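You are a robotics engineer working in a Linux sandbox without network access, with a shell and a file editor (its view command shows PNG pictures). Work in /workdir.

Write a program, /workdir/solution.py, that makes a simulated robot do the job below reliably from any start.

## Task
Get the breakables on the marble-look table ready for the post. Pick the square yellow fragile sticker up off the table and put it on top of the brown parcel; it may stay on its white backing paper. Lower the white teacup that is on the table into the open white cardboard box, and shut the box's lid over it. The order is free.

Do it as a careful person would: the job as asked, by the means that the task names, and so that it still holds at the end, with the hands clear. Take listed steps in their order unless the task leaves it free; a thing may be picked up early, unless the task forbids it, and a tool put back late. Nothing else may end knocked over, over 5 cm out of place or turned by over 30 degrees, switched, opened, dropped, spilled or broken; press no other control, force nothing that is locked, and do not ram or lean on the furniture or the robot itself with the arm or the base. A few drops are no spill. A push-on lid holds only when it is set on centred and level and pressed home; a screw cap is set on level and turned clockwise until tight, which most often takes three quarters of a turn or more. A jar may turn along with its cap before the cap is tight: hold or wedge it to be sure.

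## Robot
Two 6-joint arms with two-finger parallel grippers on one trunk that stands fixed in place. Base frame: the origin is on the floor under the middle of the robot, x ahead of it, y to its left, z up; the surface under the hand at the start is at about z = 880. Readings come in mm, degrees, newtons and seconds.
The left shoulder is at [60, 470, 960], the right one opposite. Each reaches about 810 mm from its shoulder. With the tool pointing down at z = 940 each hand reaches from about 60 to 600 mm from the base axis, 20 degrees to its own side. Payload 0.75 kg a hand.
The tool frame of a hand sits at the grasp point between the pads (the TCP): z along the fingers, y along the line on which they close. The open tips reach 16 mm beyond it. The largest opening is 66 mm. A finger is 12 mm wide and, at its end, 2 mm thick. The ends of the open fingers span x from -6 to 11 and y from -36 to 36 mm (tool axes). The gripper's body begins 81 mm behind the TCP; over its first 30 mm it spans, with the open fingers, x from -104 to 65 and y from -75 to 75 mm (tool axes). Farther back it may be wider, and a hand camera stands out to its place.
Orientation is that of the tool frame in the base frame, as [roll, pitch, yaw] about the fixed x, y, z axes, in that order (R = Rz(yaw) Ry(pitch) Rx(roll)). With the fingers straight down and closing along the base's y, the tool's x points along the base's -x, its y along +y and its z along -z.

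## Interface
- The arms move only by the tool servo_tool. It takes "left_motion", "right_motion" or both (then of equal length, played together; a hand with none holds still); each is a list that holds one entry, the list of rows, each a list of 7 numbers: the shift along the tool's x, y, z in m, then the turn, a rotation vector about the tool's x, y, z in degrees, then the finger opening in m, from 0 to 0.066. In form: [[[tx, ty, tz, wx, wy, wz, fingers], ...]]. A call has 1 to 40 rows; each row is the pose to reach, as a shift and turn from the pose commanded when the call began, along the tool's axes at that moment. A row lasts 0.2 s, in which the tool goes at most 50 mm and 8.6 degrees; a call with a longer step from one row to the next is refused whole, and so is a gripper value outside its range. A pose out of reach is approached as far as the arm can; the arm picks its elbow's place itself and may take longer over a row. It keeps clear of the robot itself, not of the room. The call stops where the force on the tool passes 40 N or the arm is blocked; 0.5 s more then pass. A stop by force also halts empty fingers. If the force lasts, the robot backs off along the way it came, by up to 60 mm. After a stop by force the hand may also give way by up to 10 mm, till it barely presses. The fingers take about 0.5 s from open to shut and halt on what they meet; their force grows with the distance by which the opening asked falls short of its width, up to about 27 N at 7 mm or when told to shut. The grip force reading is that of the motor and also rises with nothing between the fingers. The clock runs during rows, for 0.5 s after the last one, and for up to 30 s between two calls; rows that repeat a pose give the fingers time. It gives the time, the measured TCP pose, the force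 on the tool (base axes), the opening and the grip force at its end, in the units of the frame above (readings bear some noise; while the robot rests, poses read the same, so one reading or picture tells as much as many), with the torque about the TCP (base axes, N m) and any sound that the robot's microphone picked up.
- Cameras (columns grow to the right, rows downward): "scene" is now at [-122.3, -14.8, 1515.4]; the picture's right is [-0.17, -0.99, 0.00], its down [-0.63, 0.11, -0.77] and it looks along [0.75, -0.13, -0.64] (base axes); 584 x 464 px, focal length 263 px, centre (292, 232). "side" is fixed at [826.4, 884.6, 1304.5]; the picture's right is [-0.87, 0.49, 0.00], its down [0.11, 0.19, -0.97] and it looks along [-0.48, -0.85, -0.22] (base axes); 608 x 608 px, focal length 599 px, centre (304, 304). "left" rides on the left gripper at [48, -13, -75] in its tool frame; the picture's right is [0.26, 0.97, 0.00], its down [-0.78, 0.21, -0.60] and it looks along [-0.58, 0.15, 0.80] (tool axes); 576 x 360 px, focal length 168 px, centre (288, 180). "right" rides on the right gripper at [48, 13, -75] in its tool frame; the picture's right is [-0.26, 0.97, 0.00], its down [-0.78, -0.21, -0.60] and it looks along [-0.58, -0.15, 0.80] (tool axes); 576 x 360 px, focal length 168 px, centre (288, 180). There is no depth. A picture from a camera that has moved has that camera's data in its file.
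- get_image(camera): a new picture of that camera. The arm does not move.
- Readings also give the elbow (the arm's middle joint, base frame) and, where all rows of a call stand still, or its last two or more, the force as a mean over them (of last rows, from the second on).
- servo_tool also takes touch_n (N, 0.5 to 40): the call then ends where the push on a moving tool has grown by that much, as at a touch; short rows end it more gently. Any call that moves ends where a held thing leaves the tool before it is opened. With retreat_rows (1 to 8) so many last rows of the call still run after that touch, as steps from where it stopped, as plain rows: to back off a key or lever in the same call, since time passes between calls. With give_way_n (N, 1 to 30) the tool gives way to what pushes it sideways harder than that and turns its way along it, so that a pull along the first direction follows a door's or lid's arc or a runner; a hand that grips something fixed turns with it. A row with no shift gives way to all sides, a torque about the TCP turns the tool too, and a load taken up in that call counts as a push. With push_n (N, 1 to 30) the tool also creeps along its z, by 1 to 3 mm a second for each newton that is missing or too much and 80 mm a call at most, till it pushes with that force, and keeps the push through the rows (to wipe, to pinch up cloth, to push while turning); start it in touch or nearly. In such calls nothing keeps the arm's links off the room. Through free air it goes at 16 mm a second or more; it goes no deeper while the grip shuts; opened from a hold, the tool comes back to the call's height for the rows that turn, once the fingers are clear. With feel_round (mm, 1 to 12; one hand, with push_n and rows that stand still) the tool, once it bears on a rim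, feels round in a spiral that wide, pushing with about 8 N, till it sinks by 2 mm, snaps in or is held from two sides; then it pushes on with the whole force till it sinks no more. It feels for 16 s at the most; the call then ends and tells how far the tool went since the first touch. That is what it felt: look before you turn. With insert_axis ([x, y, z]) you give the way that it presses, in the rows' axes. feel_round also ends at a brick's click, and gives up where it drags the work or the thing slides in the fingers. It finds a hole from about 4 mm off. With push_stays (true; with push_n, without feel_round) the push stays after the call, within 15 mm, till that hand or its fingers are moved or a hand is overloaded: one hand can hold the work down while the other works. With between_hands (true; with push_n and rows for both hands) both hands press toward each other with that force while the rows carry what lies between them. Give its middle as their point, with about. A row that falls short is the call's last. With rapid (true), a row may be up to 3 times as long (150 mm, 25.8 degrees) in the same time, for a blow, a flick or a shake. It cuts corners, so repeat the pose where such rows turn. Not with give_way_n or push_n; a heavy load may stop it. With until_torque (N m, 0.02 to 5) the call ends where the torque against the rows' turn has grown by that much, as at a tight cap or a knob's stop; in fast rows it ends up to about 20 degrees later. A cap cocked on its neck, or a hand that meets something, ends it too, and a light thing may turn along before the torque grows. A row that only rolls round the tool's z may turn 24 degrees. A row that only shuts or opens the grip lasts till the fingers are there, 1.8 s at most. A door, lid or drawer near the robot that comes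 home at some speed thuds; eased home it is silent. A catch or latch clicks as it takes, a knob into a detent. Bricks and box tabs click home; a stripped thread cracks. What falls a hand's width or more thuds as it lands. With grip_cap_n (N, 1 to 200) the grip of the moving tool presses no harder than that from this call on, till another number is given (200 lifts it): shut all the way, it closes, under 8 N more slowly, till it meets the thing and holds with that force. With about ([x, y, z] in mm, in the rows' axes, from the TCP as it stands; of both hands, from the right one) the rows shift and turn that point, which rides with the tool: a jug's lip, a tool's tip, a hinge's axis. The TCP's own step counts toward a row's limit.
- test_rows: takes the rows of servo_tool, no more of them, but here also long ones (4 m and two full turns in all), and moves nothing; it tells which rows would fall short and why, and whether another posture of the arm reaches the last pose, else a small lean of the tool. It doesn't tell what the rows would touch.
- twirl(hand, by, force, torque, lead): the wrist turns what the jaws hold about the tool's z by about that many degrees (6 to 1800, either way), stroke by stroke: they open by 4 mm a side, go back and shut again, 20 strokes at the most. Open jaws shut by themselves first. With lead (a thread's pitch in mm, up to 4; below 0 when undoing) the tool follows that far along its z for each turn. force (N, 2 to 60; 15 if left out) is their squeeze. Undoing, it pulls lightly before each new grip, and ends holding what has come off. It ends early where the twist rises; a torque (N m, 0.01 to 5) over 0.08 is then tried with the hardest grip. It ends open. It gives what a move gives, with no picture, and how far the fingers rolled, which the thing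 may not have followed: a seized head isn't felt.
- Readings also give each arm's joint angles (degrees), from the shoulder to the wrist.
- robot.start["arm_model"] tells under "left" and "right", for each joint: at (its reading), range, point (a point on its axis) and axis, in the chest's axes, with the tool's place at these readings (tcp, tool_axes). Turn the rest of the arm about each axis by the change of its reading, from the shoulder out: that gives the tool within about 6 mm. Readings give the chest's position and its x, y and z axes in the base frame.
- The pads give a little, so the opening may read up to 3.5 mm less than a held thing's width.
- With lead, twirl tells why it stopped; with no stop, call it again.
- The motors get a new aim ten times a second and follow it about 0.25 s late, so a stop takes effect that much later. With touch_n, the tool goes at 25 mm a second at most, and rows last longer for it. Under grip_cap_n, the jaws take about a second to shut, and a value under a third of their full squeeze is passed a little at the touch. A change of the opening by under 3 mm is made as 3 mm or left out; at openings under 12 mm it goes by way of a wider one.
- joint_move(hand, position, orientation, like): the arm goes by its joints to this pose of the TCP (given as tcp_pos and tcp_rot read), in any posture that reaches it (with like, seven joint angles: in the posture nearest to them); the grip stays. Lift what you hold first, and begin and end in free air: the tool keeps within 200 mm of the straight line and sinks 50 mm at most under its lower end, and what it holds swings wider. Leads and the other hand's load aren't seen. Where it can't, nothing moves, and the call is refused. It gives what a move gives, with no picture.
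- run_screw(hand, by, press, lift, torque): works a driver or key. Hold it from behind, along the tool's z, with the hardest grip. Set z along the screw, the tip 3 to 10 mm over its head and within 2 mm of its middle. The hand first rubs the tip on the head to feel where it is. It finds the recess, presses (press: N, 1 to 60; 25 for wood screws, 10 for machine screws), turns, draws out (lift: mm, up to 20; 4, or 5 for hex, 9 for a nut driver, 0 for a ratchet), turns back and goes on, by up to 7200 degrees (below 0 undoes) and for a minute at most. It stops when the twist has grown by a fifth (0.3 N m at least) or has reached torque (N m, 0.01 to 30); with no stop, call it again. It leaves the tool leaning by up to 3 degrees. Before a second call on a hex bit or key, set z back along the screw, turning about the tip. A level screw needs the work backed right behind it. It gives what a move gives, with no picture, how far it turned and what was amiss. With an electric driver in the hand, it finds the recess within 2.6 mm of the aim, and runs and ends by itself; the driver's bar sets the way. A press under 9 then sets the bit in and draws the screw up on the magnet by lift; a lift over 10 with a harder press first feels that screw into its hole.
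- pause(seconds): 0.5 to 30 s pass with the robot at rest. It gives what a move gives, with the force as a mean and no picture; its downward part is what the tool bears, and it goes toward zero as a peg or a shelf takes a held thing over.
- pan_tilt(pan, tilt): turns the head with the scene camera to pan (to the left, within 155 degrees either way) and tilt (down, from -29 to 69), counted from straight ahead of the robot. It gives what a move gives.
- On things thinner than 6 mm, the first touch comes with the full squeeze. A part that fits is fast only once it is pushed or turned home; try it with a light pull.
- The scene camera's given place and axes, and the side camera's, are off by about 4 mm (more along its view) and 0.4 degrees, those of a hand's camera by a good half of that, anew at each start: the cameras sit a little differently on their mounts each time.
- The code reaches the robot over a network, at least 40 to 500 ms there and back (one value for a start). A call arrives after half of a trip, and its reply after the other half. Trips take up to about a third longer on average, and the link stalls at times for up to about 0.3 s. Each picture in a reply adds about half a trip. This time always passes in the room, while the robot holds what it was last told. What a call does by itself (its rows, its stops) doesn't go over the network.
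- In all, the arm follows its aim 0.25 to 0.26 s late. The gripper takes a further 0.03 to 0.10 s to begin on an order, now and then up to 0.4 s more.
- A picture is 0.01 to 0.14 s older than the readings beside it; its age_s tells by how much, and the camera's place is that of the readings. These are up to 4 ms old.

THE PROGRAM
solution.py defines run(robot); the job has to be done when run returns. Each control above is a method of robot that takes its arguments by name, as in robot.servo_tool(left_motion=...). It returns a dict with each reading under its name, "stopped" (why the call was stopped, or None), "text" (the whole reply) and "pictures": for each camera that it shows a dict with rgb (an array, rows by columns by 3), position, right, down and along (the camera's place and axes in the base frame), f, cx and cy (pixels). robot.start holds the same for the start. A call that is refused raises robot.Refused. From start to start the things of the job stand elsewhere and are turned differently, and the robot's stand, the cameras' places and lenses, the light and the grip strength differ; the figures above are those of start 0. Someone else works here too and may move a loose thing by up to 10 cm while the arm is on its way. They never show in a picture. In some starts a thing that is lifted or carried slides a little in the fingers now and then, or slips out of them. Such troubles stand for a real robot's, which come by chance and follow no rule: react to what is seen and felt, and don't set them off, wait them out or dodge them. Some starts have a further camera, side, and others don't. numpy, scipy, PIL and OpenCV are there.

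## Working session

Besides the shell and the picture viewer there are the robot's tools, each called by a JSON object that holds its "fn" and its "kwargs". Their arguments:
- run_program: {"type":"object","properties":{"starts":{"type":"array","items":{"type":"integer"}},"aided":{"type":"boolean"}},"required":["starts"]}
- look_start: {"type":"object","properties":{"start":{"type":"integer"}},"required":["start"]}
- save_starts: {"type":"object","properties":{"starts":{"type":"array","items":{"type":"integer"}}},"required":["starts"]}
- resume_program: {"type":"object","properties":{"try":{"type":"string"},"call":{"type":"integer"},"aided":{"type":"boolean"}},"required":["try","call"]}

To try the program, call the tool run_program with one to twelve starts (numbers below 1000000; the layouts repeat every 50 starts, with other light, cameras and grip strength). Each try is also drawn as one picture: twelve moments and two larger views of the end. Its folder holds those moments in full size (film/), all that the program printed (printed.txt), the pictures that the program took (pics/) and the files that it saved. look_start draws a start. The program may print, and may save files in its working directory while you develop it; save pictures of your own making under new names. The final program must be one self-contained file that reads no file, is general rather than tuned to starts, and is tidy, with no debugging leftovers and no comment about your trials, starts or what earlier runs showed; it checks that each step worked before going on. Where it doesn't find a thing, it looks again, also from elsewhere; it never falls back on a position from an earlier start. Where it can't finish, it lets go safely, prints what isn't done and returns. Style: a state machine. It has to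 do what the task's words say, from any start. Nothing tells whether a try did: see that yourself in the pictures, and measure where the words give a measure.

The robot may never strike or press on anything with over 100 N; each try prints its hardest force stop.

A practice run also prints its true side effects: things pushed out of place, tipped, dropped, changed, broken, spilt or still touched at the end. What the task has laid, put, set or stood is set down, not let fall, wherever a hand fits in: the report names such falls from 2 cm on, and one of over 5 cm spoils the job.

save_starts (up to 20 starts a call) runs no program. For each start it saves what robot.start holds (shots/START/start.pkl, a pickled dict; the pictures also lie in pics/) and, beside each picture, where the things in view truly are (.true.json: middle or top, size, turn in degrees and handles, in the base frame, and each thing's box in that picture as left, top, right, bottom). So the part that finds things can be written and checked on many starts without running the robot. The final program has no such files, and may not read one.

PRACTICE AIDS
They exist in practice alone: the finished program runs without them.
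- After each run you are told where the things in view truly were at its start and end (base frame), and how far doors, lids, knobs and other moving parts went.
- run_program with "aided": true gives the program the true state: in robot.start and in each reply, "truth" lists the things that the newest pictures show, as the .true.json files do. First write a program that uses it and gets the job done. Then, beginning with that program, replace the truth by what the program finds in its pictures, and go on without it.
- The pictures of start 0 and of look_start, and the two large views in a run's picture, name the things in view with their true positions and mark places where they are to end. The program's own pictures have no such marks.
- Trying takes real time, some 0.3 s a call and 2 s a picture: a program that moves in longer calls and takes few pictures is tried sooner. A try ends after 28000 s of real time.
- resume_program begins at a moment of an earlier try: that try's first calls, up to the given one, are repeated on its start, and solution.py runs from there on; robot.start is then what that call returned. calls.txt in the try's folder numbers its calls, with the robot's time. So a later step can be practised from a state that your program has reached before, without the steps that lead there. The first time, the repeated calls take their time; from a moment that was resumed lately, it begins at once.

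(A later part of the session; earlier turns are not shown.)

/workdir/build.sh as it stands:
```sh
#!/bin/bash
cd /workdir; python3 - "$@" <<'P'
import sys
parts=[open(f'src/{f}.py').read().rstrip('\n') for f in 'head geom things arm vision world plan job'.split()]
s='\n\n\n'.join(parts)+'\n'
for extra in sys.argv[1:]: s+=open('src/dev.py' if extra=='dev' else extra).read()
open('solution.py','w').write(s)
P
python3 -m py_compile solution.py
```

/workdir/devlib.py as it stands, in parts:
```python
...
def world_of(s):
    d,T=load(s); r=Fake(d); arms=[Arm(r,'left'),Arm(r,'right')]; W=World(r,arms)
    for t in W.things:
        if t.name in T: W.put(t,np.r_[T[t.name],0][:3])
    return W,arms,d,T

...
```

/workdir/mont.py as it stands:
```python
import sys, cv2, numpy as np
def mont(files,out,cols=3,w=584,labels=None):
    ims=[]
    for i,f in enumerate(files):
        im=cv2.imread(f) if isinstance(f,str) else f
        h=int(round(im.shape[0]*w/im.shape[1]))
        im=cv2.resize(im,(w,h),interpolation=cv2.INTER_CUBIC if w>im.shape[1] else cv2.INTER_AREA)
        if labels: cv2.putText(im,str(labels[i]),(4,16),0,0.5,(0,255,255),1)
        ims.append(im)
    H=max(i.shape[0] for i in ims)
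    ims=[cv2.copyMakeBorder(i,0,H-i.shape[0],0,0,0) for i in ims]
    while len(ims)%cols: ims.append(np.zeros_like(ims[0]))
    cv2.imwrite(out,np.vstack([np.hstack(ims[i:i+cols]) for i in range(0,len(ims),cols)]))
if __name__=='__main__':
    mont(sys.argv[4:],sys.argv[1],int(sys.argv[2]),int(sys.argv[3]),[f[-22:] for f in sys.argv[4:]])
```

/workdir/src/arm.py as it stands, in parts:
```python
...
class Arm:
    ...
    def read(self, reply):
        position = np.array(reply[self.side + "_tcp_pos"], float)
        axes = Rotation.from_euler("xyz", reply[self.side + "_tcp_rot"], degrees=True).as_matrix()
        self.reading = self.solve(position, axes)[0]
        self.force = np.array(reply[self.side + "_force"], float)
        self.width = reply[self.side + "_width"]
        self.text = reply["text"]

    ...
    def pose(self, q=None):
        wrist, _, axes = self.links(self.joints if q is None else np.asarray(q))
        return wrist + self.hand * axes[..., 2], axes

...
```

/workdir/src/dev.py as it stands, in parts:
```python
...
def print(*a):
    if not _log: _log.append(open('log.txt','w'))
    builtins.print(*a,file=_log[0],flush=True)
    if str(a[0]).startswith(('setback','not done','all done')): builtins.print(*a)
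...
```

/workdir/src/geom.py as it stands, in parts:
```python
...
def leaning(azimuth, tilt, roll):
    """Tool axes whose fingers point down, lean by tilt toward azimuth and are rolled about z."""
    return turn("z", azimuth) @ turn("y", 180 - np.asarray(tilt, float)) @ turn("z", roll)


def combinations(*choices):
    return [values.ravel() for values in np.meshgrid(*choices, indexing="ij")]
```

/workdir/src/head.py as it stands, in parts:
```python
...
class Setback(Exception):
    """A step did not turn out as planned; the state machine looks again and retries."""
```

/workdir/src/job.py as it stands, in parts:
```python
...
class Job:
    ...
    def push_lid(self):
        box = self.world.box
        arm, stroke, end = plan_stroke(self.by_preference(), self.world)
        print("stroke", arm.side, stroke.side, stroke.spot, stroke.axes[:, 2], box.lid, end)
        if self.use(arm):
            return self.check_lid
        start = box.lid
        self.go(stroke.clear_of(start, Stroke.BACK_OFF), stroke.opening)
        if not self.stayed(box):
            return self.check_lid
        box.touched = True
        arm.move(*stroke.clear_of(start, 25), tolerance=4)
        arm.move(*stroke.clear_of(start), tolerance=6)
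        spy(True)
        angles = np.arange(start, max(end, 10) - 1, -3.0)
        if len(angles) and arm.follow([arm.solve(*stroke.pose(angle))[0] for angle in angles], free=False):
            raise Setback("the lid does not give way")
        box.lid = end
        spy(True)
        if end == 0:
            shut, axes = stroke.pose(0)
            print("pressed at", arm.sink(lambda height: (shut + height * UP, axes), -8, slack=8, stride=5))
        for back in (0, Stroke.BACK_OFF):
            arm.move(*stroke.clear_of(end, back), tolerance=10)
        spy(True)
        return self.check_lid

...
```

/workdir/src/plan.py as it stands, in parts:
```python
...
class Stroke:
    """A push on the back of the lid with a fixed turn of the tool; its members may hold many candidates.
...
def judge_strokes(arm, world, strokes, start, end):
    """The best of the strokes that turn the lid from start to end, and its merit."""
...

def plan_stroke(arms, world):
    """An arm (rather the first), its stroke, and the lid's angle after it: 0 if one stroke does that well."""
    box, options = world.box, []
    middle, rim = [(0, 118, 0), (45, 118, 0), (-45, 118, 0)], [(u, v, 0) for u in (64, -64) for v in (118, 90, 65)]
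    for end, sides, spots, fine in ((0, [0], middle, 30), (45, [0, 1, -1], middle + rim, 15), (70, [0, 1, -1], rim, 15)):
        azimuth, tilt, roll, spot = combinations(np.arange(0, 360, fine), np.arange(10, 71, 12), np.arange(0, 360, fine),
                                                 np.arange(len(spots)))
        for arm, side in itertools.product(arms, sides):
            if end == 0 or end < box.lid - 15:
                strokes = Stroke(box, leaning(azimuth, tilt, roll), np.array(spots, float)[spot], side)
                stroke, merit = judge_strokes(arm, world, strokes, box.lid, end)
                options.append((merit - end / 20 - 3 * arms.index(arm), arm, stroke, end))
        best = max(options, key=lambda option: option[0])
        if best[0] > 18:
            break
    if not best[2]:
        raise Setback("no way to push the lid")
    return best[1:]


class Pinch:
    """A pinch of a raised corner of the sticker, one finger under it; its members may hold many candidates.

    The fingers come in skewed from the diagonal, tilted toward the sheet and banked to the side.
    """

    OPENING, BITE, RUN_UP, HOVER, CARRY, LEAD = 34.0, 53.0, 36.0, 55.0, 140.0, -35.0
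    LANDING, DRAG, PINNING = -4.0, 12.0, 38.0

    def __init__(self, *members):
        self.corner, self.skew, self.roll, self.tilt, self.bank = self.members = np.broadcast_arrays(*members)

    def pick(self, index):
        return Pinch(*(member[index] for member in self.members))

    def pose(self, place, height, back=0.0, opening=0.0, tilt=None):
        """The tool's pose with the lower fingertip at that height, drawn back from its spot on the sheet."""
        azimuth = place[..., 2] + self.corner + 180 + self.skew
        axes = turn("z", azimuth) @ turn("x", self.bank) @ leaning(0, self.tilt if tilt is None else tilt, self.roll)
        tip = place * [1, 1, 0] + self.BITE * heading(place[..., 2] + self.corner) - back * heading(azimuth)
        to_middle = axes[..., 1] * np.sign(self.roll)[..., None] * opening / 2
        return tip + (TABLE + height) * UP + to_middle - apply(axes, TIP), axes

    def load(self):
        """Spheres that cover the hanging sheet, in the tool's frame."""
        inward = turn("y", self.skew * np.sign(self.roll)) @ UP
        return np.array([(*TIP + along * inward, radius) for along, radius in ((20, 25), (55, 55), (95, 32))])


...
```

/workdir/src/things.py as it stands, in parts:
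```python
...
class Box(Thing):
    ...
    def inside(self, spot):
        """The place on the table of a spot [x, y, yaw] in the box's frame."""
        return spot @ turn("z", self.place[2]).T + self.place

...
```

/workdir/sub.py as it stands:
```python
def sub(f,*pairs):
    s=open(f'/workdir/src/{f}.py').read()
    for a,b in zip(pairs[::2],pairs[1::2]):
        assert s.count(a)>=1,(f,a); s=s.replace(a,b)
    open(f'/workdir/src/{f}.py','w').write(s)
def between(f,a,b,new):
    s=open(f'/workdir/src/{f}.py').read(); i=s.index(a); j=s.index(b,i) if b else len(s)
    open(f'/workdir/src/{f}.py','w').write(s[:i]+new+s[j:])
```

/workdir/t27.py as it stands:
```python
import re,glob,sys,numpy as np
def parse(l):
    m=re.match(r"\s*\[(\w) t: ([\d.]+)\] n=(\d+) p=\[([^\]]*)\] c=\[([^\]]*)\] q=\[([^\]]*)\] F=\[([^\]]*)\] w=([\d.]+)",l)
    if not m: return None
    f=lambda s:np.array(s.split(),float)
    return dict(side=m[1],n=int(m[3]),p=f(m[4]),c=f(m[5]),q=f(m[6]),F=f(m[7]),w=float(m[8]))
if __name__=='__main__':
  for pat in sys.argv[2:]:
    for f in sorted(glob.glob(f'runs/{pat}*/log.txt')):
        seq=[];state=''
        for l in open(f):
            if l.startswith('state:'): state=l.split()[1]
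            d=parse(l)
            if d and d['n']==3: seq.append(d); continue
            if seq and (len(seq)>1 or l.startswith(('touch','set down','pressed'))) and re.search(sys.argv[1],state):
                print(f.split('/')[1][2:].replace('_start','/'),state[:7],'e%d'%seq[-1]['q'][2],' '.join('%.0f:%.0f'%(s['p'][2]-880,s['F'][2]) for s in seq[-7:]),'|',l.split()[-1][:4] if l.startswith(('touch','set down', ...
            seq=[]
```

View /workdir/tmp.png

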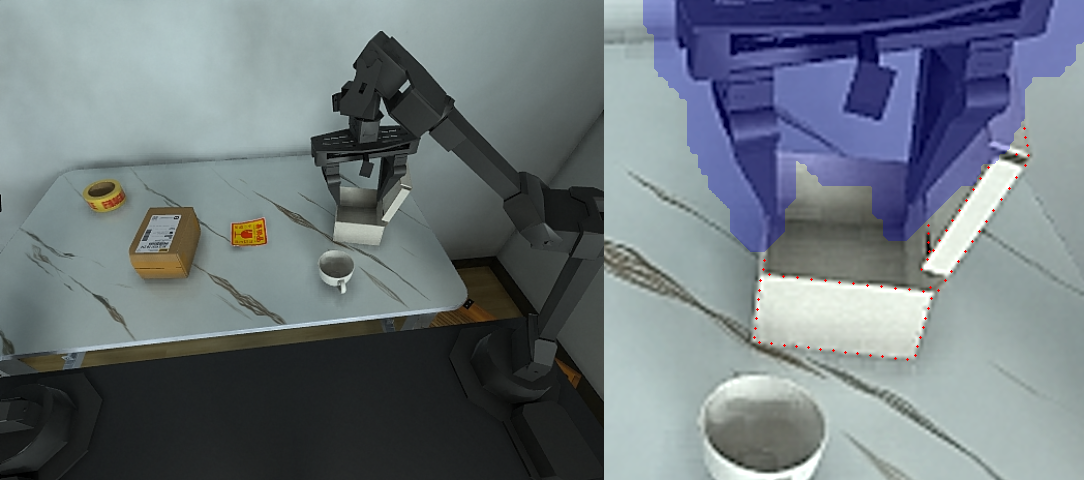

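```bash
cd /workdir && cat > t31.py <<'P'
from devlib import *
from t27 import parse
W,arms,d,T=world_of(0); rows=[]
for pat in sys.argv[1:]:
  for f in sorted(glob.glob(f'runs/{pat}*/log.txt')):
    L=open(f).read().split('\n'); seq=[]
    for i,l in enumerate(L):
        d=parse(l)
        if d and d['n']==3: seq.append(d); continue
        if l.startswith('pressed at') and seq:
            ax=arms[0].pose(seq[-1]['q'])[1]; after=[x for x in L[i:i+14] if 'TRUTH' in x][:1]
            rows.append((np.degrees(np.arccos(-ax[2,2])),'%s y_z=%.2f x_z=%.2f'%(f.split('/')[1][1:].replace('_start','/'),ax[2,1],ax[2,0]),' '.join('%.1f:%.0f'%(s['p'][2]-960,s['F'][2]) for s in seq[-5:]),l.split()[-1][:4],after and after[0].split('lid')[-1]))
        seq=[]
for r in sorted(rows): print('%.0f'%r[0],*r[1:])
P
python3 t31.py 022 023 024 027
```

```text
10 24/16 y_z=0.17 x_z=0.01 14.3:7 13.9:16 13.9:19 13.9:22 13.8:25 -0.8  -0.0
10 27/110 y_z=0.18 x_z=0.01 28.2:6 26.3:6 19.5:4 14.7:18 14.7:21 0.08  -0.0
10 27/127 y_z=0.18 x_z=0.02 13.8:8 11.6:11 11.3:19 11.2:21 11.0:29 -3.6  -0.0
11 27/113 y_z=0.09 x_z=0.16 22.4:7 16.1:7 13.7:17 13.5:19 13.5:21 -0.9  -0.0
11 27/117 y_z=0.19 x_z=0.01 41.5:4 39.0:16 38.8:19 38.6:22 23.9  16.8
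11 24/23 y_z=-0.20 x_z=0.01 11.8:6 11.3:14 11.1:18 11.1:20 10.9:24 -3.7  -0.0
12 22/3 y_z=-0.21 x_z=0.02 21.8:7 15.2:8 14.9:11 14.9:16 14.8:22 0.19  -0.0
13 27/117 y_z=0.22 x_z=0.02 64.2:22 63.9:30 63.6:32 65.5:-2 50.8 []
22 27/118 y_z=0.01 x_z=-0.38 27.1:6 21.0:6 18.3:10 17.8:16 17.9:18 2.38  -0.0
23 27/126 y_z=0.20 x_z=-0.33 23.3:-4 22.1:1 16.8:10 16.6:17 16.6:20 0.95  -0.0
23 24/14 y_z=-0.32 x_z=-0.21 20.4:7 16.2:11 15.9:16 15.8:19 15.8:19 0.59  -0.0
23 27/108 y_z=-0.19 x_z=-0.34 25.6:6 19.2:6 18.9:7 18.7:10 18.8:18 3.11  -0.0
23 24/31 y_z=-0.33 x_z=-0.21 20.9:6 17.1:14 16.9:17 16.7:20 16.7:20 1.53  -0.0
23 27/107 y_z=0.18 x_z=-0.35 22.3:6 20.3:5 17.7:12 17.5:14 17.0:22 1.39  -0.0
23 24/1 y_z=0.40 x_z=0.00 14.5:14 14.6:17 14.3:17 14.3:21 14.1:21 -0.1  -0.0
24 24/4 y_z=0.35 x_z=0.19 17.3:6 16.1:15 16.5:17 16.5:16 16.4:22 2.23  -0.0
24 23/11 y_z=-0.35 x_z=0.19 20.2:7 16.8:15 16.7:17 16.2:19 16.4:20 2.23  -0.0
35 24/0 y_z=0.49 x_z=-0.29 30.0:7 23.1:7 17.6:6 15.9:13 15.9:15 1.27  -0.0
35 27/128 y_z=-0.29 x_z=-0.49 25.7:5 19.9:5 17.2:5 16.3:14 16.0:16 0.64  -0.0
35 22/12 y_z=-0.58 x_z=-0.00 24.8:7 22.3:8 22.0:8 21.4:20 21.4:20 8.20  -0.0
35 27/125 y_z=0.58 x_z=0.02 26.8:3 19.2:4 19.4:8 18.8:16 18.4:16 5.17  -0.0
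35 22/11 y_z=0.01 x_z=0.58 26.4:7 20.5:7 14.5:7 14.1:10 13.5:15 1.35  -0.0
35 24/2 y_z=0.51 x_z=-0.28 19.1:7 18.0:14 17.5:17 17.3:20 17.3:22 2.72  -0.0
36 22/38 y_z=-0.52 x_z=0.28 14.4:12 14.2:14 14.1:15 14.1:17 14.0:20 0.92  -0.0
36 23/15 y_z=0.59 x_z=0.00 11.0:6 10.4:13 10.2:8 9.9:16 9.8:18 -3.4  -0.0
47 24/20 y_z=-0.64 x_z=-0.34 23.5:6 18.1:7 14.3:8 14.0:11 13.8:12 0.36  -0.0
47 27/121 y_z=-0.37 x_z=-0.63 22.8:5 20.6:2 20.4:6 19.8:11 19.7:15 5.33  -0.0
47 27/119 y_z=0.63 x_z=0.37 27.3:-6 24.0:5 16.6:4 13.6:8 13.3:9 1.86  -0.0
47 24/22 y_z=0.65 x_z=-0.34 20.6:6 14.7:8 12.8:7 12.3:9 12.0:14 -1.4  -0.0
47 23/12 y_z=0.37 x_z=-0.64 26.2:7 21.1:7 18.5:11 18.0:14 17.9:14 3.52  -0.0
47 24/6 y_z=0.35 x_z=0.65 12.8:9 12.6:9 12.3:14 12.2:14 12.1:16 1.20  -0.0
48 23/24 y_z=0.39 x_z=-0.64 27.9:7 21.1:6 18.1:11 18.1:13 18.1:15 3.74  -0.0
58 27/117 y_z=-0.73 x_z=0.44 23.9:5 18.0:5 14.4:6 14.2:10 12.4:12 2.99  22.1
59 24/16 y_z=-0.76 x_z=0.41 9.7:10 9.6:12 9.5:15 8.5:17 8.4:21 -0.9  26.0
59 27/113 y_z=-0.75 x_z=0.42 18.8:7 15.5:7 13.3:9 11.2:12 11.0:17 1.61  24.6
60 27/127 y_z=-0.75 x_z=0.42 15.1:7 13.1:6 12.2:9 10.3:12 9.8:17 0.42  22.9
60 24/5 y_z=0.02 x_z=0.86 16.7:7 12.3:7 12.0:9 11.8:11 11.6:16 3.68  -0.0
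70 22/9 y_z=0.43 x_z=0.83 19.3:5 13.3:5 11.2:10 10.9:13 11.0:17 3.52  -0.0
```

```bash
cd /workdir && cat t18.py; python3 - <<'P'
from sub import *
between('plan','def plan_stroke(','class Pinch:','''def plan_stroke(arms, world):
    """An arm (rather the first), its stroke, and the lid's angle after it: 0 if one stroke does that well.

    The stroke that presses the lid home has the fingers side by side, since one tip alone digs into the card.
    """
    box, options = world.box, []
    middle, rim = [(0, 118, 0), (45, 118, 0), (-45, 118, 0)], [(u, v, 0) for u in (64, -64) for v in (118, 90, 65)]
    for end, sides, spots, fine in ((0, [0], middle, 15), (21, [0], middle, 30), (45, [0, 1, -1], middle + rim, 15),
                                    (70, [0, 1, -1], rim, 15)):
        azimuth, tilt, roll, spot = combinations(np.arange(0, 360, fine), np.arange(10, 71, 12), np.arange(0, 360, fine),
                                                 np.arange(len(spots)))
        axes, spot = leaning(azimuth, tilt, roll), np.array(spots, float)[spot]
        usable = (abs(axes[:, 2, 1]) < 0.45) | (end > 0)
        for arm, side in itertools.product(arms, sides):
            if end == 0 or end < box.lid - 15:
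                stroke, merit = judge_strokes(arm, world, Stroke(box, axes[usable], spot[usable], side), box.lid, end)
                options.append((merit - end / 20 - 3 * arms.index(arm), arm, stroke, end))
        best = max(options, key=lambda option: option[0])
        if best[0] > 18:
            break
    if not best[2]:
        raise Setback("no way to push the lid")
    return best[1:]


''')
sub('job','-8, slack=8, stride=5)','-8, slack=5, stride=4)')
P
cat > t18.py <<'P'
from devlib import *
from multiprocessing import Pool
def one(s):
    W,arms,d,T=world_of(s); arms=arms[::-1]; W.cup.place=W.box.inside(np.zeros(3)); out=[]; t0=time.time()
    while W.box.lid>0:
        try: arm,st,end=plan_stroke(arms,W)
        except Setback as e: out.append(str(e)); break
        m=judge_strokes(arm,W,Stroke(W.box,st.axes[None],st.spot[None],st.side),W.box.lid,end)[1]
        out.append('%s%d %d,%d t%.0f y%.2f ->%d m%.0f'%(arm.side[0],st.side,*st.spot[:2],np.degrees(np.arccos(-st.axes[2,2])),st.axes[2,1],end,m)); W.box.lid=end
        arms=sorted(arms,key=lambda a:a is not arm)
    return '%d %s %.0fs'%(s,' | '.join(out),time.time()-t0)
with Pool(2) as p:
    for l in p.imap(one,list(map(int,sys.argv[1:])) or range(40)): print(l,flush=True)
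P
OMP_NUM_THREADS=1 timeout 570 python3 t18.py
```

```text
from devlib import *
for s in map(int,sys.argv[1:]) if sys.argv[1:] else range(40):
    W,(L,R),d,T=world_of(s); W.cup.place=W.box.place.copy(); o=[]; t0=time.time()
    rel=wrap(W.box.place[2]+90-bearing(on_table(W.box.place)-R.shoulder))
    try:
        while W.box.lid>0:
            arm,st,end,m=plan_stroke((R,L),W); z=st.axes[:,2]
            o.append('%s side %d ->%d m %.0f tilt %.0f az %.0f u %.0f off %.0f|'%(arm.side,st.side,end,m,np.degrees(np.arccos(-z[2])),wrap(bearing(z)-W.box.place[2]+90),st.spot[0],st.standoff(W.box.lid))); W.box.lid=end
    except Setback as e: o.append(str(e))
    print(s,'hinge %.0f r %.0f'%(rel,np.hypot(*(W.box.place[:2]-R.shoulder[:2]))),*o,'%.1fs'%(time.time()-t0))
0 r0 0,118 t34 y0.14 ->0 m26 1s
1 r0 0,118 t22 y0.00 ->0 m27 1s
2 r0 0,118 t34 y0.40 ->0 m26 1s
3 r1 64,118 t70 y-0.81 ->45 m14 | r0 0,118 t10 y0.17 ->0 m27 2s
4 r0 0,118 t22 y0.00 ->0 m27 1s
5 r0 45,118 t46 y-0.19 ->0 m24 0s
6 r0 0,118 t46 y0.19 ->0 m25 0s
7 r0 0,118 t22 y0.00 ->0 m27 1s
8 r0 0,118 t22 y0.00 ->0 m27 1s
9 r0 -45,118 t70 y-0.24 ->0 m22 0s
10 r-1 64,118 t70 y0.91 ->45 m22 | r0 0,118 t10 y0.12 ->0 m27 3s
11 r1 -64,65 t70 y0.24 ->70 m14 | r0 0,118 t34 y-0.14 ->0 m21 1s
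12 r0 0,118 t34 y-0.28 ->0 m26 1s
13 r0 -45,118 t58 y0.00 ->0 m24 1s
14 r0 0,118 t22 y0.19 ->0 m26 1s
15 r0 0,118 t34 y-0.28 ->0 m26 1s
16 r0 -45,118 t58 y0.42 ->0 m23 0s
17 r0 -45,118 t58 y0.42 ->0 m23 0s
18 r0 0,118 t22 y0.00 ->0 m27 1s
19 l0 -45,118 t46 y-0.36 ->0 m24 0s
20 r0 45,118 t58 y0.00 ->0 m24 1s
21 l0 0,118 t46 y-0.36 ->0 m26 0s
22 r0 -45,118 t58 y0.42 ->0 m23 0s
23 r1 -64,118 t70 y-0.91 ->45 m22 | r0 0,118 t10 y-0.09 ->0 m27 3s
24 r0 0,118 t46 y0.36 ->0 m26 1s
25 r0 0,118 t34 y-0.14 ->0 m26 1s
26 r0 0,118 t22 y0.10 ->0 m27 1s
27 r0 -45,118 t70 y-0.24 ->0 m22 0s
28 r0 0,118 t22 y-0.10 ->0 m26 1s
29 r0 0,118 t34 y-0.40 ->0 m26 1s
30 r0 0,118 t22 y0.00 ->0 m27 1s
31 r0 0,118 t22 y0.10 ->0 m27 1s
32 r0 0,118 t22 y0.00 ->0 m27 1s
33 r0 0,118 t22 y0.00 ->0 m27 1s
34 r0 -45,118 t46 y0.36 ->0 m25 0s
35 r0 -45,118 t70 y0.24 ->0 m22 0s
36 r0 45,118 t58 y-0.42 ->0 m23 1s
37 r0 45,118 t58 y-0.42 ->0 m23 0s
38 l-1 -64,65 t70 y0.00 ->70 m15 | r1 -64,118 t34 y0.48 ->45 m22 | r0 0,118 t34 y-0.14 ->0 m26 3s
39 r0 0,118 t22 y0.00 ->0 m27 1s
```

```bash
cd /workdir && python3 - <<'P'
from sub import *
sub('plan','usable = (abs(axes[:, 2, 1]) < 0.45) | (end > 0)','usable = (abs(axes[:, 2, 1]) < 0.45) & (tilt < 50) | (end > 0)',
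'The stroke that presses the lid home has the fingers side by side, since one tip alone digs into the card.',
'The stroke that presses the lid home is steep and has the fingers side by side, since a flat tip digs into the card.')
P
OMP_NUM_THREADS=1 timeout 570 python3 t18.py 9 13 16 17 20 22 27 35 36 37; ./build.sh dev
```

```text
9 r0 -45,118 t70 y-0.81 ->21 m22 | r0 0,118 t10 y0.00 ->0 m27 1s
13 l0 0,118 t46 y-0.36 ->0 m26 1s
16 r0 0,118 t46 y0.19 ->0 m22 0s
17 r0 -45,118 t46 y0.19 ->0 m22 0s
20 r0 0,118 t46 y-0.19 ->0 m23 0s
22 r0 -45,118 t46 y0.19 ->0 m22 0s
27 r0 -45,118 t70 y-0.81 ->21 m22 | r0 0,118 t10 y0.04 ->0 m27 1s
35 r0 -45,118 t70 y-0.81 ->21 m22 | r0 0,118 t10 y-0.09 ->0 m27 1s
36 r0 0,118 t46 y-0.19 ->0 m23 1s
37 r0 45,118 t46 y-0.19 ->0 m22 0s
```

{"fn": "run_program", "kwargs": {"starts": [113,117,127,129,130,132,133,134,135,136,137,139], "aided": true}}

```text
start 113: the program ran to its end; ended at 262 s after 141 calls; force stops 0; side effects: none; picture: runs/030_start113/film.png
truly, at the start (base frame, mm): fragile sticker middle [500.0, 70.0, 883.0], its own corners [[548.0, 121.0, 884.0], [450.0, 116.0, 895.0], [452.0, 19.0, 884.0], [551.0, 23.0, 893.0]], 100% lying open; small parcel middle [283.0, 135.0, 927.0], turned 73.0 degrees; teacup middle [269.0, -296.0, 911.0], turned 88.0 degrees; white mailer box top [392.0, -85.0, 882.0], turned 22.0 degrees; white mailer box lid middle [361.0, -8.0, 1033.0], turned to 105.0 degrees (shut 0.0, open 115.0); mailer box middle [392.0, -85.0, 917.0], turned 22.0 degrees; roll of warning tape middle [621.0, 490.0, 904.0], turned -90.0 degrees; white backing paper middle [500.0, 70.0, 883.0], its own corners [[550.0, 123.0, 885.0], [448.0, 118.0, 895.0], [450.0, 17.0, 885.0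], [553.0, 21.0, 894.0]], 100% lying open
truly, at the end (base frame, mm): fragile sticker middle [277.0, 140.0, 978.0], its own corners [[339.0, 173.0, 978.0], [248.0, 194.0, 999.0], [214.0, 108.0, 978.0], [309.0, 79.0, 987.0]], 100% lying open; small parcel middle [283.0, 136.0, 927.0], turned 73.0 degrees; white mailer box lid middle [396.0, -97.0, 953.0], turned to -0.0 degrees (shut 0.0, open 115.0); white backing paper middle [277.0, 140.0, 978.0], its own corners [[342.0, 174.0, 979.0], [247.0, 195.0, 1001.0], [212.0, 107.0, 979.0], [310.0, 77.0, 988.0]], 100% lying open
truly, parts that move: white mailer box lid turns from 0 (shut) to 115 (open) degrees: 105 at the start, -0 to 105 on the way, -0 at the end
all done

start 117: the program ran to its end; ended at 198 s after 117 calls; force stops 0; side effects: none; picture: runs/030_start117/film.png
truly, at the start (base frame, mm): fragile sticker middle [550.0, 70.0, 883.0], its own corners [[598.0, 121.0, 884.0], [500.0, 116.0, 895.0], [502.0, 19.0, 884.0], [601.0, 23.0, 893.0]], 100% lying open; small parcel middle [329.0, 28.0, 927.0], turned -144.0 degrees; teacup middle [350.0, -337.0, 911.0], turned 152.0 degrees; white mailer box top [594.0, -332.0, 882.0], turned -11.0 degrees; white mailer box lid middle [609.0, -250.0, 1033.0], turned to 105.0 degrees (shut 0.0, open 115.0); mailer box middle [594.0, -332.0, 917.0], turned -11.0 degrees
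truly, at the end (base frame, mm): fragile sticker middle [321.0, 26.0, 977.0], its own corners [[391.0, 14.0, 980.0], [331.0, 92.0, 991.0], [252.0, 38.0, 979.0], [310.0, -42.0, 986.0]], 100% lying open; small parcel middle [329.0, 28.0, 927.0], turned -144.0 degrees; white mailer box lid middle [592.0, -345.0, 953.0], turned to -0.0 degrees (shut 0.0, open 115.0)
truly, parts that move: white mailer box lid turns from 0 (shut) to 115 (open) degrees: 105 at the start, -0 to 105 on the way, -0 at the end
all done

start 127: the program ran to its end; ended at 235 s after 136 calls; force stops 0; side effects: none; picture: runs/030_start127/film.png
truly, at the start (base frame, mm): fragile sticker middle [500.0, 20.0, 883.0], its own corners [[548.0, 71.0, 884.0], [450.0, 66.0, 895.0], [452.0, -31.0, 884.0], [551.0, -27.0, 893.0]], 100% lying open; small parcel middle [332.0, 27.0, 927.0], turned -88.0 degrees; teacup middle [308.0, -412.0, 911.0], turned 137.0 degrees; white mailer box top [504.0, -273.0, 882.0], turned -27.0 degrees; white mailer box lid middle [541.0, -199.0, 1033.0], turned to 105.0 degrees (shut 0.0, open 115.0); mailer box middle [504.0, -273.0, 917.0], turned -27.0 degrees
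truly, at the end (base frame, mm): fragile sticker middle [336.0, 21.0, 977.0], its own corners [[397.0, 56.0, 980.0], [302.0, 75.0, 993.0], [275.0, -14.0, 979.0], [371.0, -39.0, 986.0]], 100% lying open; small parcel middle [333.0, 25.0, 927.0], turned -88.0 degrees; white mailer box lid middle [498.0, -285.0, 953.0], turned to -0.0 degrees (shut 0.0, open 115.0); mailer box middle [504.0, -273.0, 917.0], turned -27.0 degrees
truly, parts that move: white mailer box lid turns from 0 (shut) to 115 (open) degrees: 105 at the start, -0 to 105 on the way, -0 at the end
all done

start 129: the program ran to its end; ended at 237 s after 131 calls; force stops 0; side effects: none; picture: runs/030_start129/film.png
truly, at the start (base frame, mm): fragile sticker middle [500.0, 220.0, 883.0], its own corners [[548.0, 271.0, 884.0], [450.0, 266.0, 895.0], [452.0, 169.0, 884.0], [551.0, 173.0, 893.0]], 100% lying open; small parcel middle [299.0, 170.0, 927.0], turned 81.0 degrees; teacup middle [246.0, -120.0, 911.0], turned 177.0 degrees; white mailer box lid middle [357.0, -8.0, 1033.0], turned to 105.0 degrees (shut 0.0, open 115.0); mailer box middle [439.0, -22.0, 917.0], turned 80.0 degrees; white backing paper middle [500.0, 220.0, 883.0], its own corners [[550.0, 273.0, 885.0], [448.0, 268.0, 895.0], [450.0, 167.0, 885.0], [553.0, 171.0, 894.0]], 100% lying open
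truly, at the end (base frame, mm): fragile sticker middle [298.0, 161.0, 977.0], its own corners [[356.0, 201.0, 980.0], [260.0, 214.0, 993.0], [240.0, 122.0, 979.0], [338.0, 105.0, 986.0]], 100% lying open; small parcel middle [301.0, 167.0, 927.0], turned 81.0 degrees; white mailer box lid middle [454.0, -24.0, 953.0], turned to -0.0 degrees (shut 0.0, open 115.0); white backing paper middle [298.0, 161.0, 977.0], its own corners [[359.0, 202.0, 981.0], [258.0, 215.0, 994.0], [238.0, 120.0, 979.0], [339.0, 102.0, 987.0]], 100% lying open
truly, parts that move: white mailer box lid turns from 0 (shut) to 115 (open) degrees: 105 at the start, -0 to 105 on the way, -0 at the end
all done

start 130: the program ran to its end; ended at 216 s after 117 calls; force stops 0; side effects: none; picture: runs/030_start130/film.png
truly, at the start (base frame, mm): fragile sticker middle [500.0, 120.0, 883.0], its own corners [[548.0, 171.0, 884.0], [450.0, 166.0, 895.0], [452.0, 69.0, 884.0], [551.0, 73.0, 893.0]], 100% lying open; small parcel middle [351.0, 27.0, 927.0], turned 169.0 degrees; teacup middle [247.0, -270.0, 911.0], turned -10.0 degrees; white mailer box top [535.0, -214.0, 882.0], turned 106.0 degrees; white mailer box lid middle [455.0, -238.0, 1033.0], turned to 105.0 degrees (shut 0.0, open 115.0); mailer box middle [535.0, -214.0, 917.0], turned 106.0 degrees
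truly, at the end (base frame, mm): fragile sticker middle [342.0, 25.0, 977.0], its own corners [[406.0, 54.0, 980.0], [313.0, 85.0, 992.0], [278.0, -4.0, 979.0], [371.0, -37.0, 986.0]], 100% lying open; small parcel middle [352.0, 25.0, 927.0], turned 169.0 degrees; white mailer box lid middle [548.0, -210.0, 953.0], turned to -0.0 degrees (shut 0.0, open 115.0)
truly, parts that move: white mailer box lid turns from 0 (shut) to 115 (open) degrees: 105 at the start, -0 to 105 on the way, -0 at the end
all done

start 132: the program ran to its end; ended at 215 s after 119 calls; force stops 0; side effects: none; picture: runs/030_start132/film.png
truly, at the start (base frame, mm): fragile sticker middle [500.0, 20.0, 883.0], its own corners [[548.0, 71.0, 884.0], [450.0, 66.0, 895.0], [452.0, -31.0, 884.0], [551.0, -27.0, 893.0]], 100% lying open; small parcel middle [256.0, 72.0, 927.0], turned 11.0 degrees; teacup middle [277.0, -407.0, 911.0], turned -60.0 degrees; white mailer box lid middle [500.0, -362.0, 1033.0], turned to 105.0 degrees (shut 0.0, open 115.0); mailer box middle [583.0, -363.0, 917.0], turned 89.0 degrees
truly, at the end (base frame, mm): fragile sticker middle [242.0, 69.0, 977.0], its own corners [[308.0, 45.0, 981.0], [262.0, 132.0, 990.0], [176.0, 93.0, 979.0], [218.0, 4.0, 985.0]], 100% lying open; small parcel middle [255.0, 71.0, 927.0], turned 11.0 degrees; white mailer box lid middle [597.0, -363.0, 953.0], turned to -0.0 degrees (shut 0.0, open 115.0); mailer box middle [583.0, -363.0, 917.0], turned 89.0 degrees
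truly, parts that move: white mailer box lid turns from 0 (shut) to 115 (open) degrees: 105 at the start, -0 to 105 on the way, -0 at the end
all done

start 133: the program ran to its end; ended at 212 s after 128 calls; force stops 0; side effects: none; picture: runs/030_start133/film.png
truly, at the start (base frame, mm): fragile sticker middle [500.0, 20.0, 883.0], its own corners [[548.0, 71.0, 884.0], [450.0, 66.0, 895.0], [452.0, -31.0, 884.0], [551.0, -27.0, 893.0]], 100% lying open; small parcel middle [317.0, 100.0, 927.0], turned 63.0 degrees; teacup middle [269.0, -393.0, 911.0], turned -114.0 degrees; white mailer box lid middle [385.0, -168.0, 1033.0], turned to 105.0 degrees (shut 0.0, open 115.0); mailer box middle [456.0, -211.0, 917.0], turned 59.0 degrees
truly, at the end (base frame, mm): fragile sticker middle [327.0, 99.0, 982.0], its own corners [[389.0, 132.0, 974.0], [297.0, 156.0, 996.0], [265.0, 67.0, 989.0], [360.0, 40.0, 997.0]], 100% lying open; small parcel middle [319.0, 97.0, 927.0], turned 62.0 degrees; white mailer box lid middle [468.0, -218.0, 953.0], turned to -0.0 degrees (shut 0.0, open 115.0); white backing paper middle [327.0, 99.0, 982.0], its own corners [[391.0, 133.0, 974.0], [296.0, 158.0, 998.0], [262.0, 65.0, 990.0], [361.0, 38.0, 998.0]], 100% lying open; mailer box middle [457.0, -211.0, 917.0], turned 59.0 degrees
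truly, parts that move: white mailer box lid turns from 0 (shut) to 115 (open) degrees: 105 at the start, -0 to 105 on the way, -0 at the end
all done

start 134: the program ran to its end; ended at 224 s after 120 calls; force stops 0; side effects: none; picture: runs/030_start134/film.png
truly, at the start (base frame, mm): fragile sticker middle [500.0, 20.0, 883.0], its own corners [[548.0, 71.0, 884.0], [450.0, 66.0, 895.0], [452.0, -31.0, 884.0], [551.0, -27.0, 893.0]], 100% lying open; small parcel middle [297.0, 38.0, 927.0], turned 64.0 degrees; teacup middle [347.0, -431.0, 911.0], turned 122.0 degrees; white mailer box top [617.0, -389.0, 882.0], turned 2.0 degrees; white mailer box lid middle [614.0, -306.0, 1033.0], turned to 105.0 degrees (shut 0.0, open 115.0); mailer box middle [617.0, -389.0, 917.0], turned 2.0 degrees
truly, at the end (base frame, mm): fragile sticker middle [286.0, 31.0, 977.0], its own corners [[349.0, 62.0, 982.0], [254.0, 89.0, 990.0], [222.0, 0.0, 979.0], [316.0, -31.0, 985.0]], 100% lying open; small parcel middle [297.0, 39.0, 927.0], turned 64.0 degrees; white mailer box lid middle [619.0, -402.0, 953.0], turned to -0.0 degrees (shut 0.0, open 115.0)
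truly, parts that move: white mailer box lid turns from 0 (shut) to 115 (open) degrees: 105 at the start, -0 to 105 on the way, -0 at the end
all done

start 135: the program ran to its end; ended at 215 s after 130 calls; force stops 0; side effects: none; picture: runs/030_start135/film.png
truly, at the start (base frame, mm): fragile sticker middle [500.0, 20.0, 883.0], its own corners [[548.0, 71.0, 884.0], [450.0, 66.0, 895.0], [452.0, -31.0, 884.0], [551.0, -27.0, 893.0]], 100% lying open; small parcel middle [292.0, -76.0, 927.0], turned 150.0 degrees; teacup middle [370.0, -437.0, 911.0], turned -138.0 degrees; white mailer box top [551.0, -264.0, 882.0], turned -21.0 degrees; white mailer box lid middle [581.0, -187.0, 1033.0], turned to 105.0 degrees (shut 0.0, open 115.0); mailer box middle [551.0, -264.0, 917.0], turned -21.0 degrees
truly, at the end (base frame, mm): fragile sticker middle [297.0, -70.0, 983.0], its own corners [[366.0, -69.0, 998.0], [290.0, -5.0, 997.0], [227.0, -71.0, 974.0], [299.0, -139.0, 992.0]], 100% lying open; small parcel middle [292.0, -78.0, 927.0], turned 149.0 degrees; white mailer box lid middle [546.0, -277.0, 953.0], turned to -0.0 degrees (shut 0.0, open 115.0)
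truly, parts that move: white mailer box lid turns from 0 (shut) to 115 (open) degrees: 105 at the start, -0 to 105 on the way, -0 at the end
all done

start 136: the program ran to its end; ended at 215 s after 137 calls; force stops 0; side effects: none; picture: runs/030_start136/film.png
truly, at the start (base frame, mm): fragile sticker middle [500.0, -30.0, 883.0], its own corners [[548.0, 21.0, 884.0], [450.0, 16.0, 895.0], [452.0, -81.0, 884.0], [551.0, -77.0, 893.0]], 100% lying open; small parcel middle [325.0, 136.0, 927.0], turned 34.0 degrees; teacup middle [301.0, -404.0, 911.0], turned -126.0 degrees; white mailer box top [512.0, -370.0, 882.0], turned -135.0 degrees; white mailer box lid middle [571.0, -429.0, 1033.0], turned to 105.0 degrees (shut 0.0, open 115.0); mailer box middle [512.0, -370.0, 917.0], turned -135.0 degrees
truly, at the end (base frame, mm): fragile sticker middle [325.0, 142.0, 978.0], its own corners [[395.0, 143.0, 979.0], [323.0, 203.0, 999.0], [255.0, 142.0, 978.0], [326.0, 73.0, 987.0]], 100% lying open; small parcel middle [325.0, 134.0, 927.0], turned 34.0 degrees; white mailer box lid middle [508.0, -359.0, 953.0], turned to -0.0 degrees (shut 0.0, open 115.0); mailer box middle [518.0, -369.0, 917.0], turned -135.0 degrees; white backing paper middle [325.0, 142.0, 978.0], its own corners [[398.0, 143.0, 979.0], [323.0, 205.0, 1002.0], [252.0, 142.0, 979.0], [326.0, 71.0, 988.0]], 100% lying open
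truly, parts that move: white mailer box lid turns from 0 (shut) to 115 (open) degrees: 105 at the start, -0 to 105.1 on the way, -0 at the end
all done

start 137: the program ran to its end; ended at 234 s after 116 calls; force stops 0; side effects: none; picture: runs/030_start137/film.png
truly, at the start (base frame, mm): fragile sticker middle [500.0, -30.0, 883.0], its own corners [[548.0, 21.0, 884.0], [450.0, 16.0, 895.0], [452.0, -81.0, 884.0], [551.0, -77.0, 893.0]], 100% lying open; small parcel middle [289.0, -94.0, 927.0], turned 10.0 degrees; teacup middle [281.0, -375.0, 911.0], turned 167.0 degrees; white mailer box top [508.0, -251.0, 882.0], turned -112.0 degrees; white mailer box lid middle [585.0, -282.0, 1033.0], turned to 105.0 degrees (shut 0.0, open 115.0); mailer box middle [508.0, -251.0, 917.0], turned -112.0 degrees
truly, at the end (base frame, mm): fragile sticker middle [277.0, -92.0, 977.0], its own corners [[347.0, -95.0, 983.0], [276.0, -27.0, 991.0], [207.0, -89.0, 979.0], [275.0, -161.0, 984.0]], 100% lying open; small parcel middle [289.0, -96.0, 927.0], turned 10.0 degrees; white mailer box lid middle [496.0, -245.0, 953.0], turned to -0.0 degrees (shut 0.0, open 115.0); mailer box middle [509.0, -250.0, 917.0], turned -112.0 degrees; white backing paper middle [277.0, -92.0, 977.0], its own corners [[350.0, -96.0, 984.0], [276.0, -25.0, 993.0], [204.0, -89.0, 979.0], [275.0, -164.0, 985.0]], 100% lying open
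truly, parts that move: white mailer box lid turns from 0 (shut) to 115 (open) degrees: 105 at the start, 0 to 105 on the way, -0 at the end
all done

start 139: the program ran to its end; ended at 217 s after 120 calls; force stops 0; side effects: none; picture: runs/030_start139/film.png
truly, at the start (base frame, mm): fragile sticker middle [550.0, 70.0, 883.0], its own corners [[598.0, 121.0, 884.0], [500.0, 116.0, 895.0], [502.0, 18.0, 884.0], [601.0, 23.0, 893.0]], 100% lying open; small parcel middle [337.0, 55.0, 927.0], turned 61.0 degrees; teacup middle [323.0, -370.0, 911.0], turned -71.0 degrees; white mailer box lid middle [477.0, -319.0, 1033.0], turned to 105.0 degrees (shut 0.0, open 115.0); mailer box middle [559.0, -305.0, 917.0], turned 100.0 degrees
truly, at the end (base frame, mm): fragile sticker middle [323.0, 44.0, 977.0], its own corners [[392.0, 58.0, 980.0], [308.0, 109.0, 990.0], [254.0, 29.0, 979.0], [337.0, -24.0, 987.0]], 100% lying open; small parcel middle [337.0, 57.0, 927.0], turned 60.0 degrees; white mailer box lid middle [572.0, -303.0, 953.0], turned to -0.0 degrees (shut 0.0, open 115.0); mailer box middle [559.0, -305.0, 917.0], turned 100.0 degrees
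truly, parts that move: white mailer box lid turns from 0 (shut) to 115 (open) degrees: 105 at the start, -0 to 105 on the way, -0 at the end
all done
```

```bash
cd /workdir; cp -r src src_bak7; for f in runs/02[67]_* runs/030_*; do echo -n "$(basename $f) "; grep -E "^laying" $f/log.txt | tail -1 | sed -E 's/array//g; s/[()]//g; s/ +/ /g' | cut -c1-60 | tr '\n' ' '; sed -n '/state: lay_sticker/,$p' $f/log.txt | grep -E "^touch" | cut -c7-10 | tr '\n' ' ';  sed -n '/state: check_sticker/,$p' $f/log.txt | grep -E "sight (left|right) sticker" | head -1 | sed -E 's/.*(score [0-9.]+).*/\1/'; done; cat runs/030_start135/printed.txt | tail -3; ls runs/030_start135/film
```

```text
026_start1 laying [353.2 200.2 46.6] 0, 0, -90, 45, 0 26.51677340970737 0.91 5.53 score 0.92
026_start14 laying [ 315.6 -134.6 149.1] 0, 30, -90, 45, 0 26.5220637714 1.57 1.16 score 0.94
026_start15 laying [337.7 203.9 456.6] 0, 0, -90, 45, 0 26.1351490466565 1.45 4.34 score 0.91
026_start22 laying [338.6 11.3 484.6] 0, -15, -90, 45, 0 26.129618482893 5.10 4.77 score 0.95
026_start23 laying [ 431.1 -181.1 157.2] 0, 30, -90, 45, 0 26.1841044029 2.18 1.95 score 0.93
026_start4 laying [393. 99.1 65.7] 0, -15, -90, 45, 0 26.74787555225572 2.80 6.14 score 0.94
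027_start107 laying [455. 272.4 201.9] 0, 30, 90, 45, 0 24.93661470558705 0.57 4.16 score 0.88
027_start108 laying [296.8 151.1 134.2] 0, -30, -90, 45, 0 26.02836272929 3.05 4.63 score 0.85
027_start110 laying [304.1 163. 487.7] 0, -30, -90, 45, 0 25.961739063406 2.09 3.63 score 0.90
027_start113 laying [284.7 134.4 117.7] 0, 0, -90, 45, 0 26.3587186300896 3.76 4.39 score 0.92
027_start117 laying [333. 25.6 217. ] 0, -15, 90, 45, -24 9.2423356891727 2.82 7.45 score 0.88
027_start118 laying [326.8 8. 146.5] 0, -15, -90, 45, 0 26.17527795518195 3.05 4.40 score 0.94
027_start119 laying [314.3 154.7 75.5] 0, -30, -90, 45, 0 26.743390797589 3.93 4.62 score 0.93
027_start121 laying [279.9 104.2 410.3] 0, -15, -90, 45, 0 26.75757306001 1.27 5.84 score 0.90
027_start125 laying [281.8 101.4 82.9] 0, -30, -90, 45, 0 26.713395752739 3.00 6.91 score 0.91
027_start126 laying [365.7 230.8 484.7] 0, -15, -90, 45, 0 25.98386856847 0.40 2.52 score 0.94
027_start127 laying [338.2 26.9 121.7] 0, -15, -90, 45, 0 24.473729108520 4.01 4.72 score 0.92
027_start128 laying [338.6 173.6 42.8] 0, 0, -90, 45, 0 26.37658983930821 2.95 3.92 score 0.93
030_start113 laying [284.4 134.2 117.9] 0, 0, -90, 45, 0 26.2697479548704 3.52 4.56 score 0.93
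030_start117 laying [331.8 25.2 81.6] 0, -15, -90, 45, 0 26.5154585814602 2.09 4.40 score 0.93
030_start127 laying [336.2 25.8 120.9] 0, -15, -90, 45, 0 24.479775808756 3.52 4.40 score 0.92
030_start129 laying [306.8 172.7 125.7] 0, -15, -90, 45, 0 26.07093622747 5.43 6.62 score 0.92
030_start130 laying [362.2 32.2 123.2] 0, -15, -90, 45, 0 26.242418912548 0.48 3.92 score 0.91
030_start132 laying [256.4 66.9 55.4] 0, -30, -90, 45, 0 26.3679128029080 0.56 4.35 score 0.91
030_start133 laying [322.7 102.9 107.3] 0, 0, -90, 45, 0 26.0934474159159 3.70 3.90 score 0.81
030_start134 laying [297.9 36.4 109.2] 0, -30, -90, 45, 0 26.227639819973 2.57 3.44 score 0.87
030_start135 laying [293. -71.2 448. ] 0, -30, -90, 45, 12 20.60456128127 4.72 7.67 score 0.74
030_start136 laying [328.6 132. 78.7] 0, 0, -90, 45, 0 26.42664499399728 3.04 5.79 score 0.84
030_start137 laying [293.5 -92.2 70. ] 0, -30, -90, 45, 24 18.55781563943 3.59 5.66 score 0.87
030_start139 laying [337.1 43.6 104.6] 0, -15, -90, 45, 0 26.192716583220 3.90 3.44 score 0.94
all done
00_0s.png
01_13s.png
02_34s.png
03_51s.png
04_73s.png
05_93s.png
06_111s.png
07_133s.png
08_150s.png
09_161s.png
10_192s.png
11_215s.png
```

```bash
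cd /workdir && python3 - <<'P'
from mont import mont
import cv2,glob
ims=[];lab=[]
for r in('030_start135','030_start133','027_start108','030_start134'):
    f=sorted(glob.glob(f'runs/{r}/pics/*_left.png'))[-1]; im=cv2.imread(f); ims.append((255*(im/255.)**.75).astype('uint8')); lab.append(r)
mont(ims,'tmp.png',2,640,lab)
P
```

```text
(no output)
```

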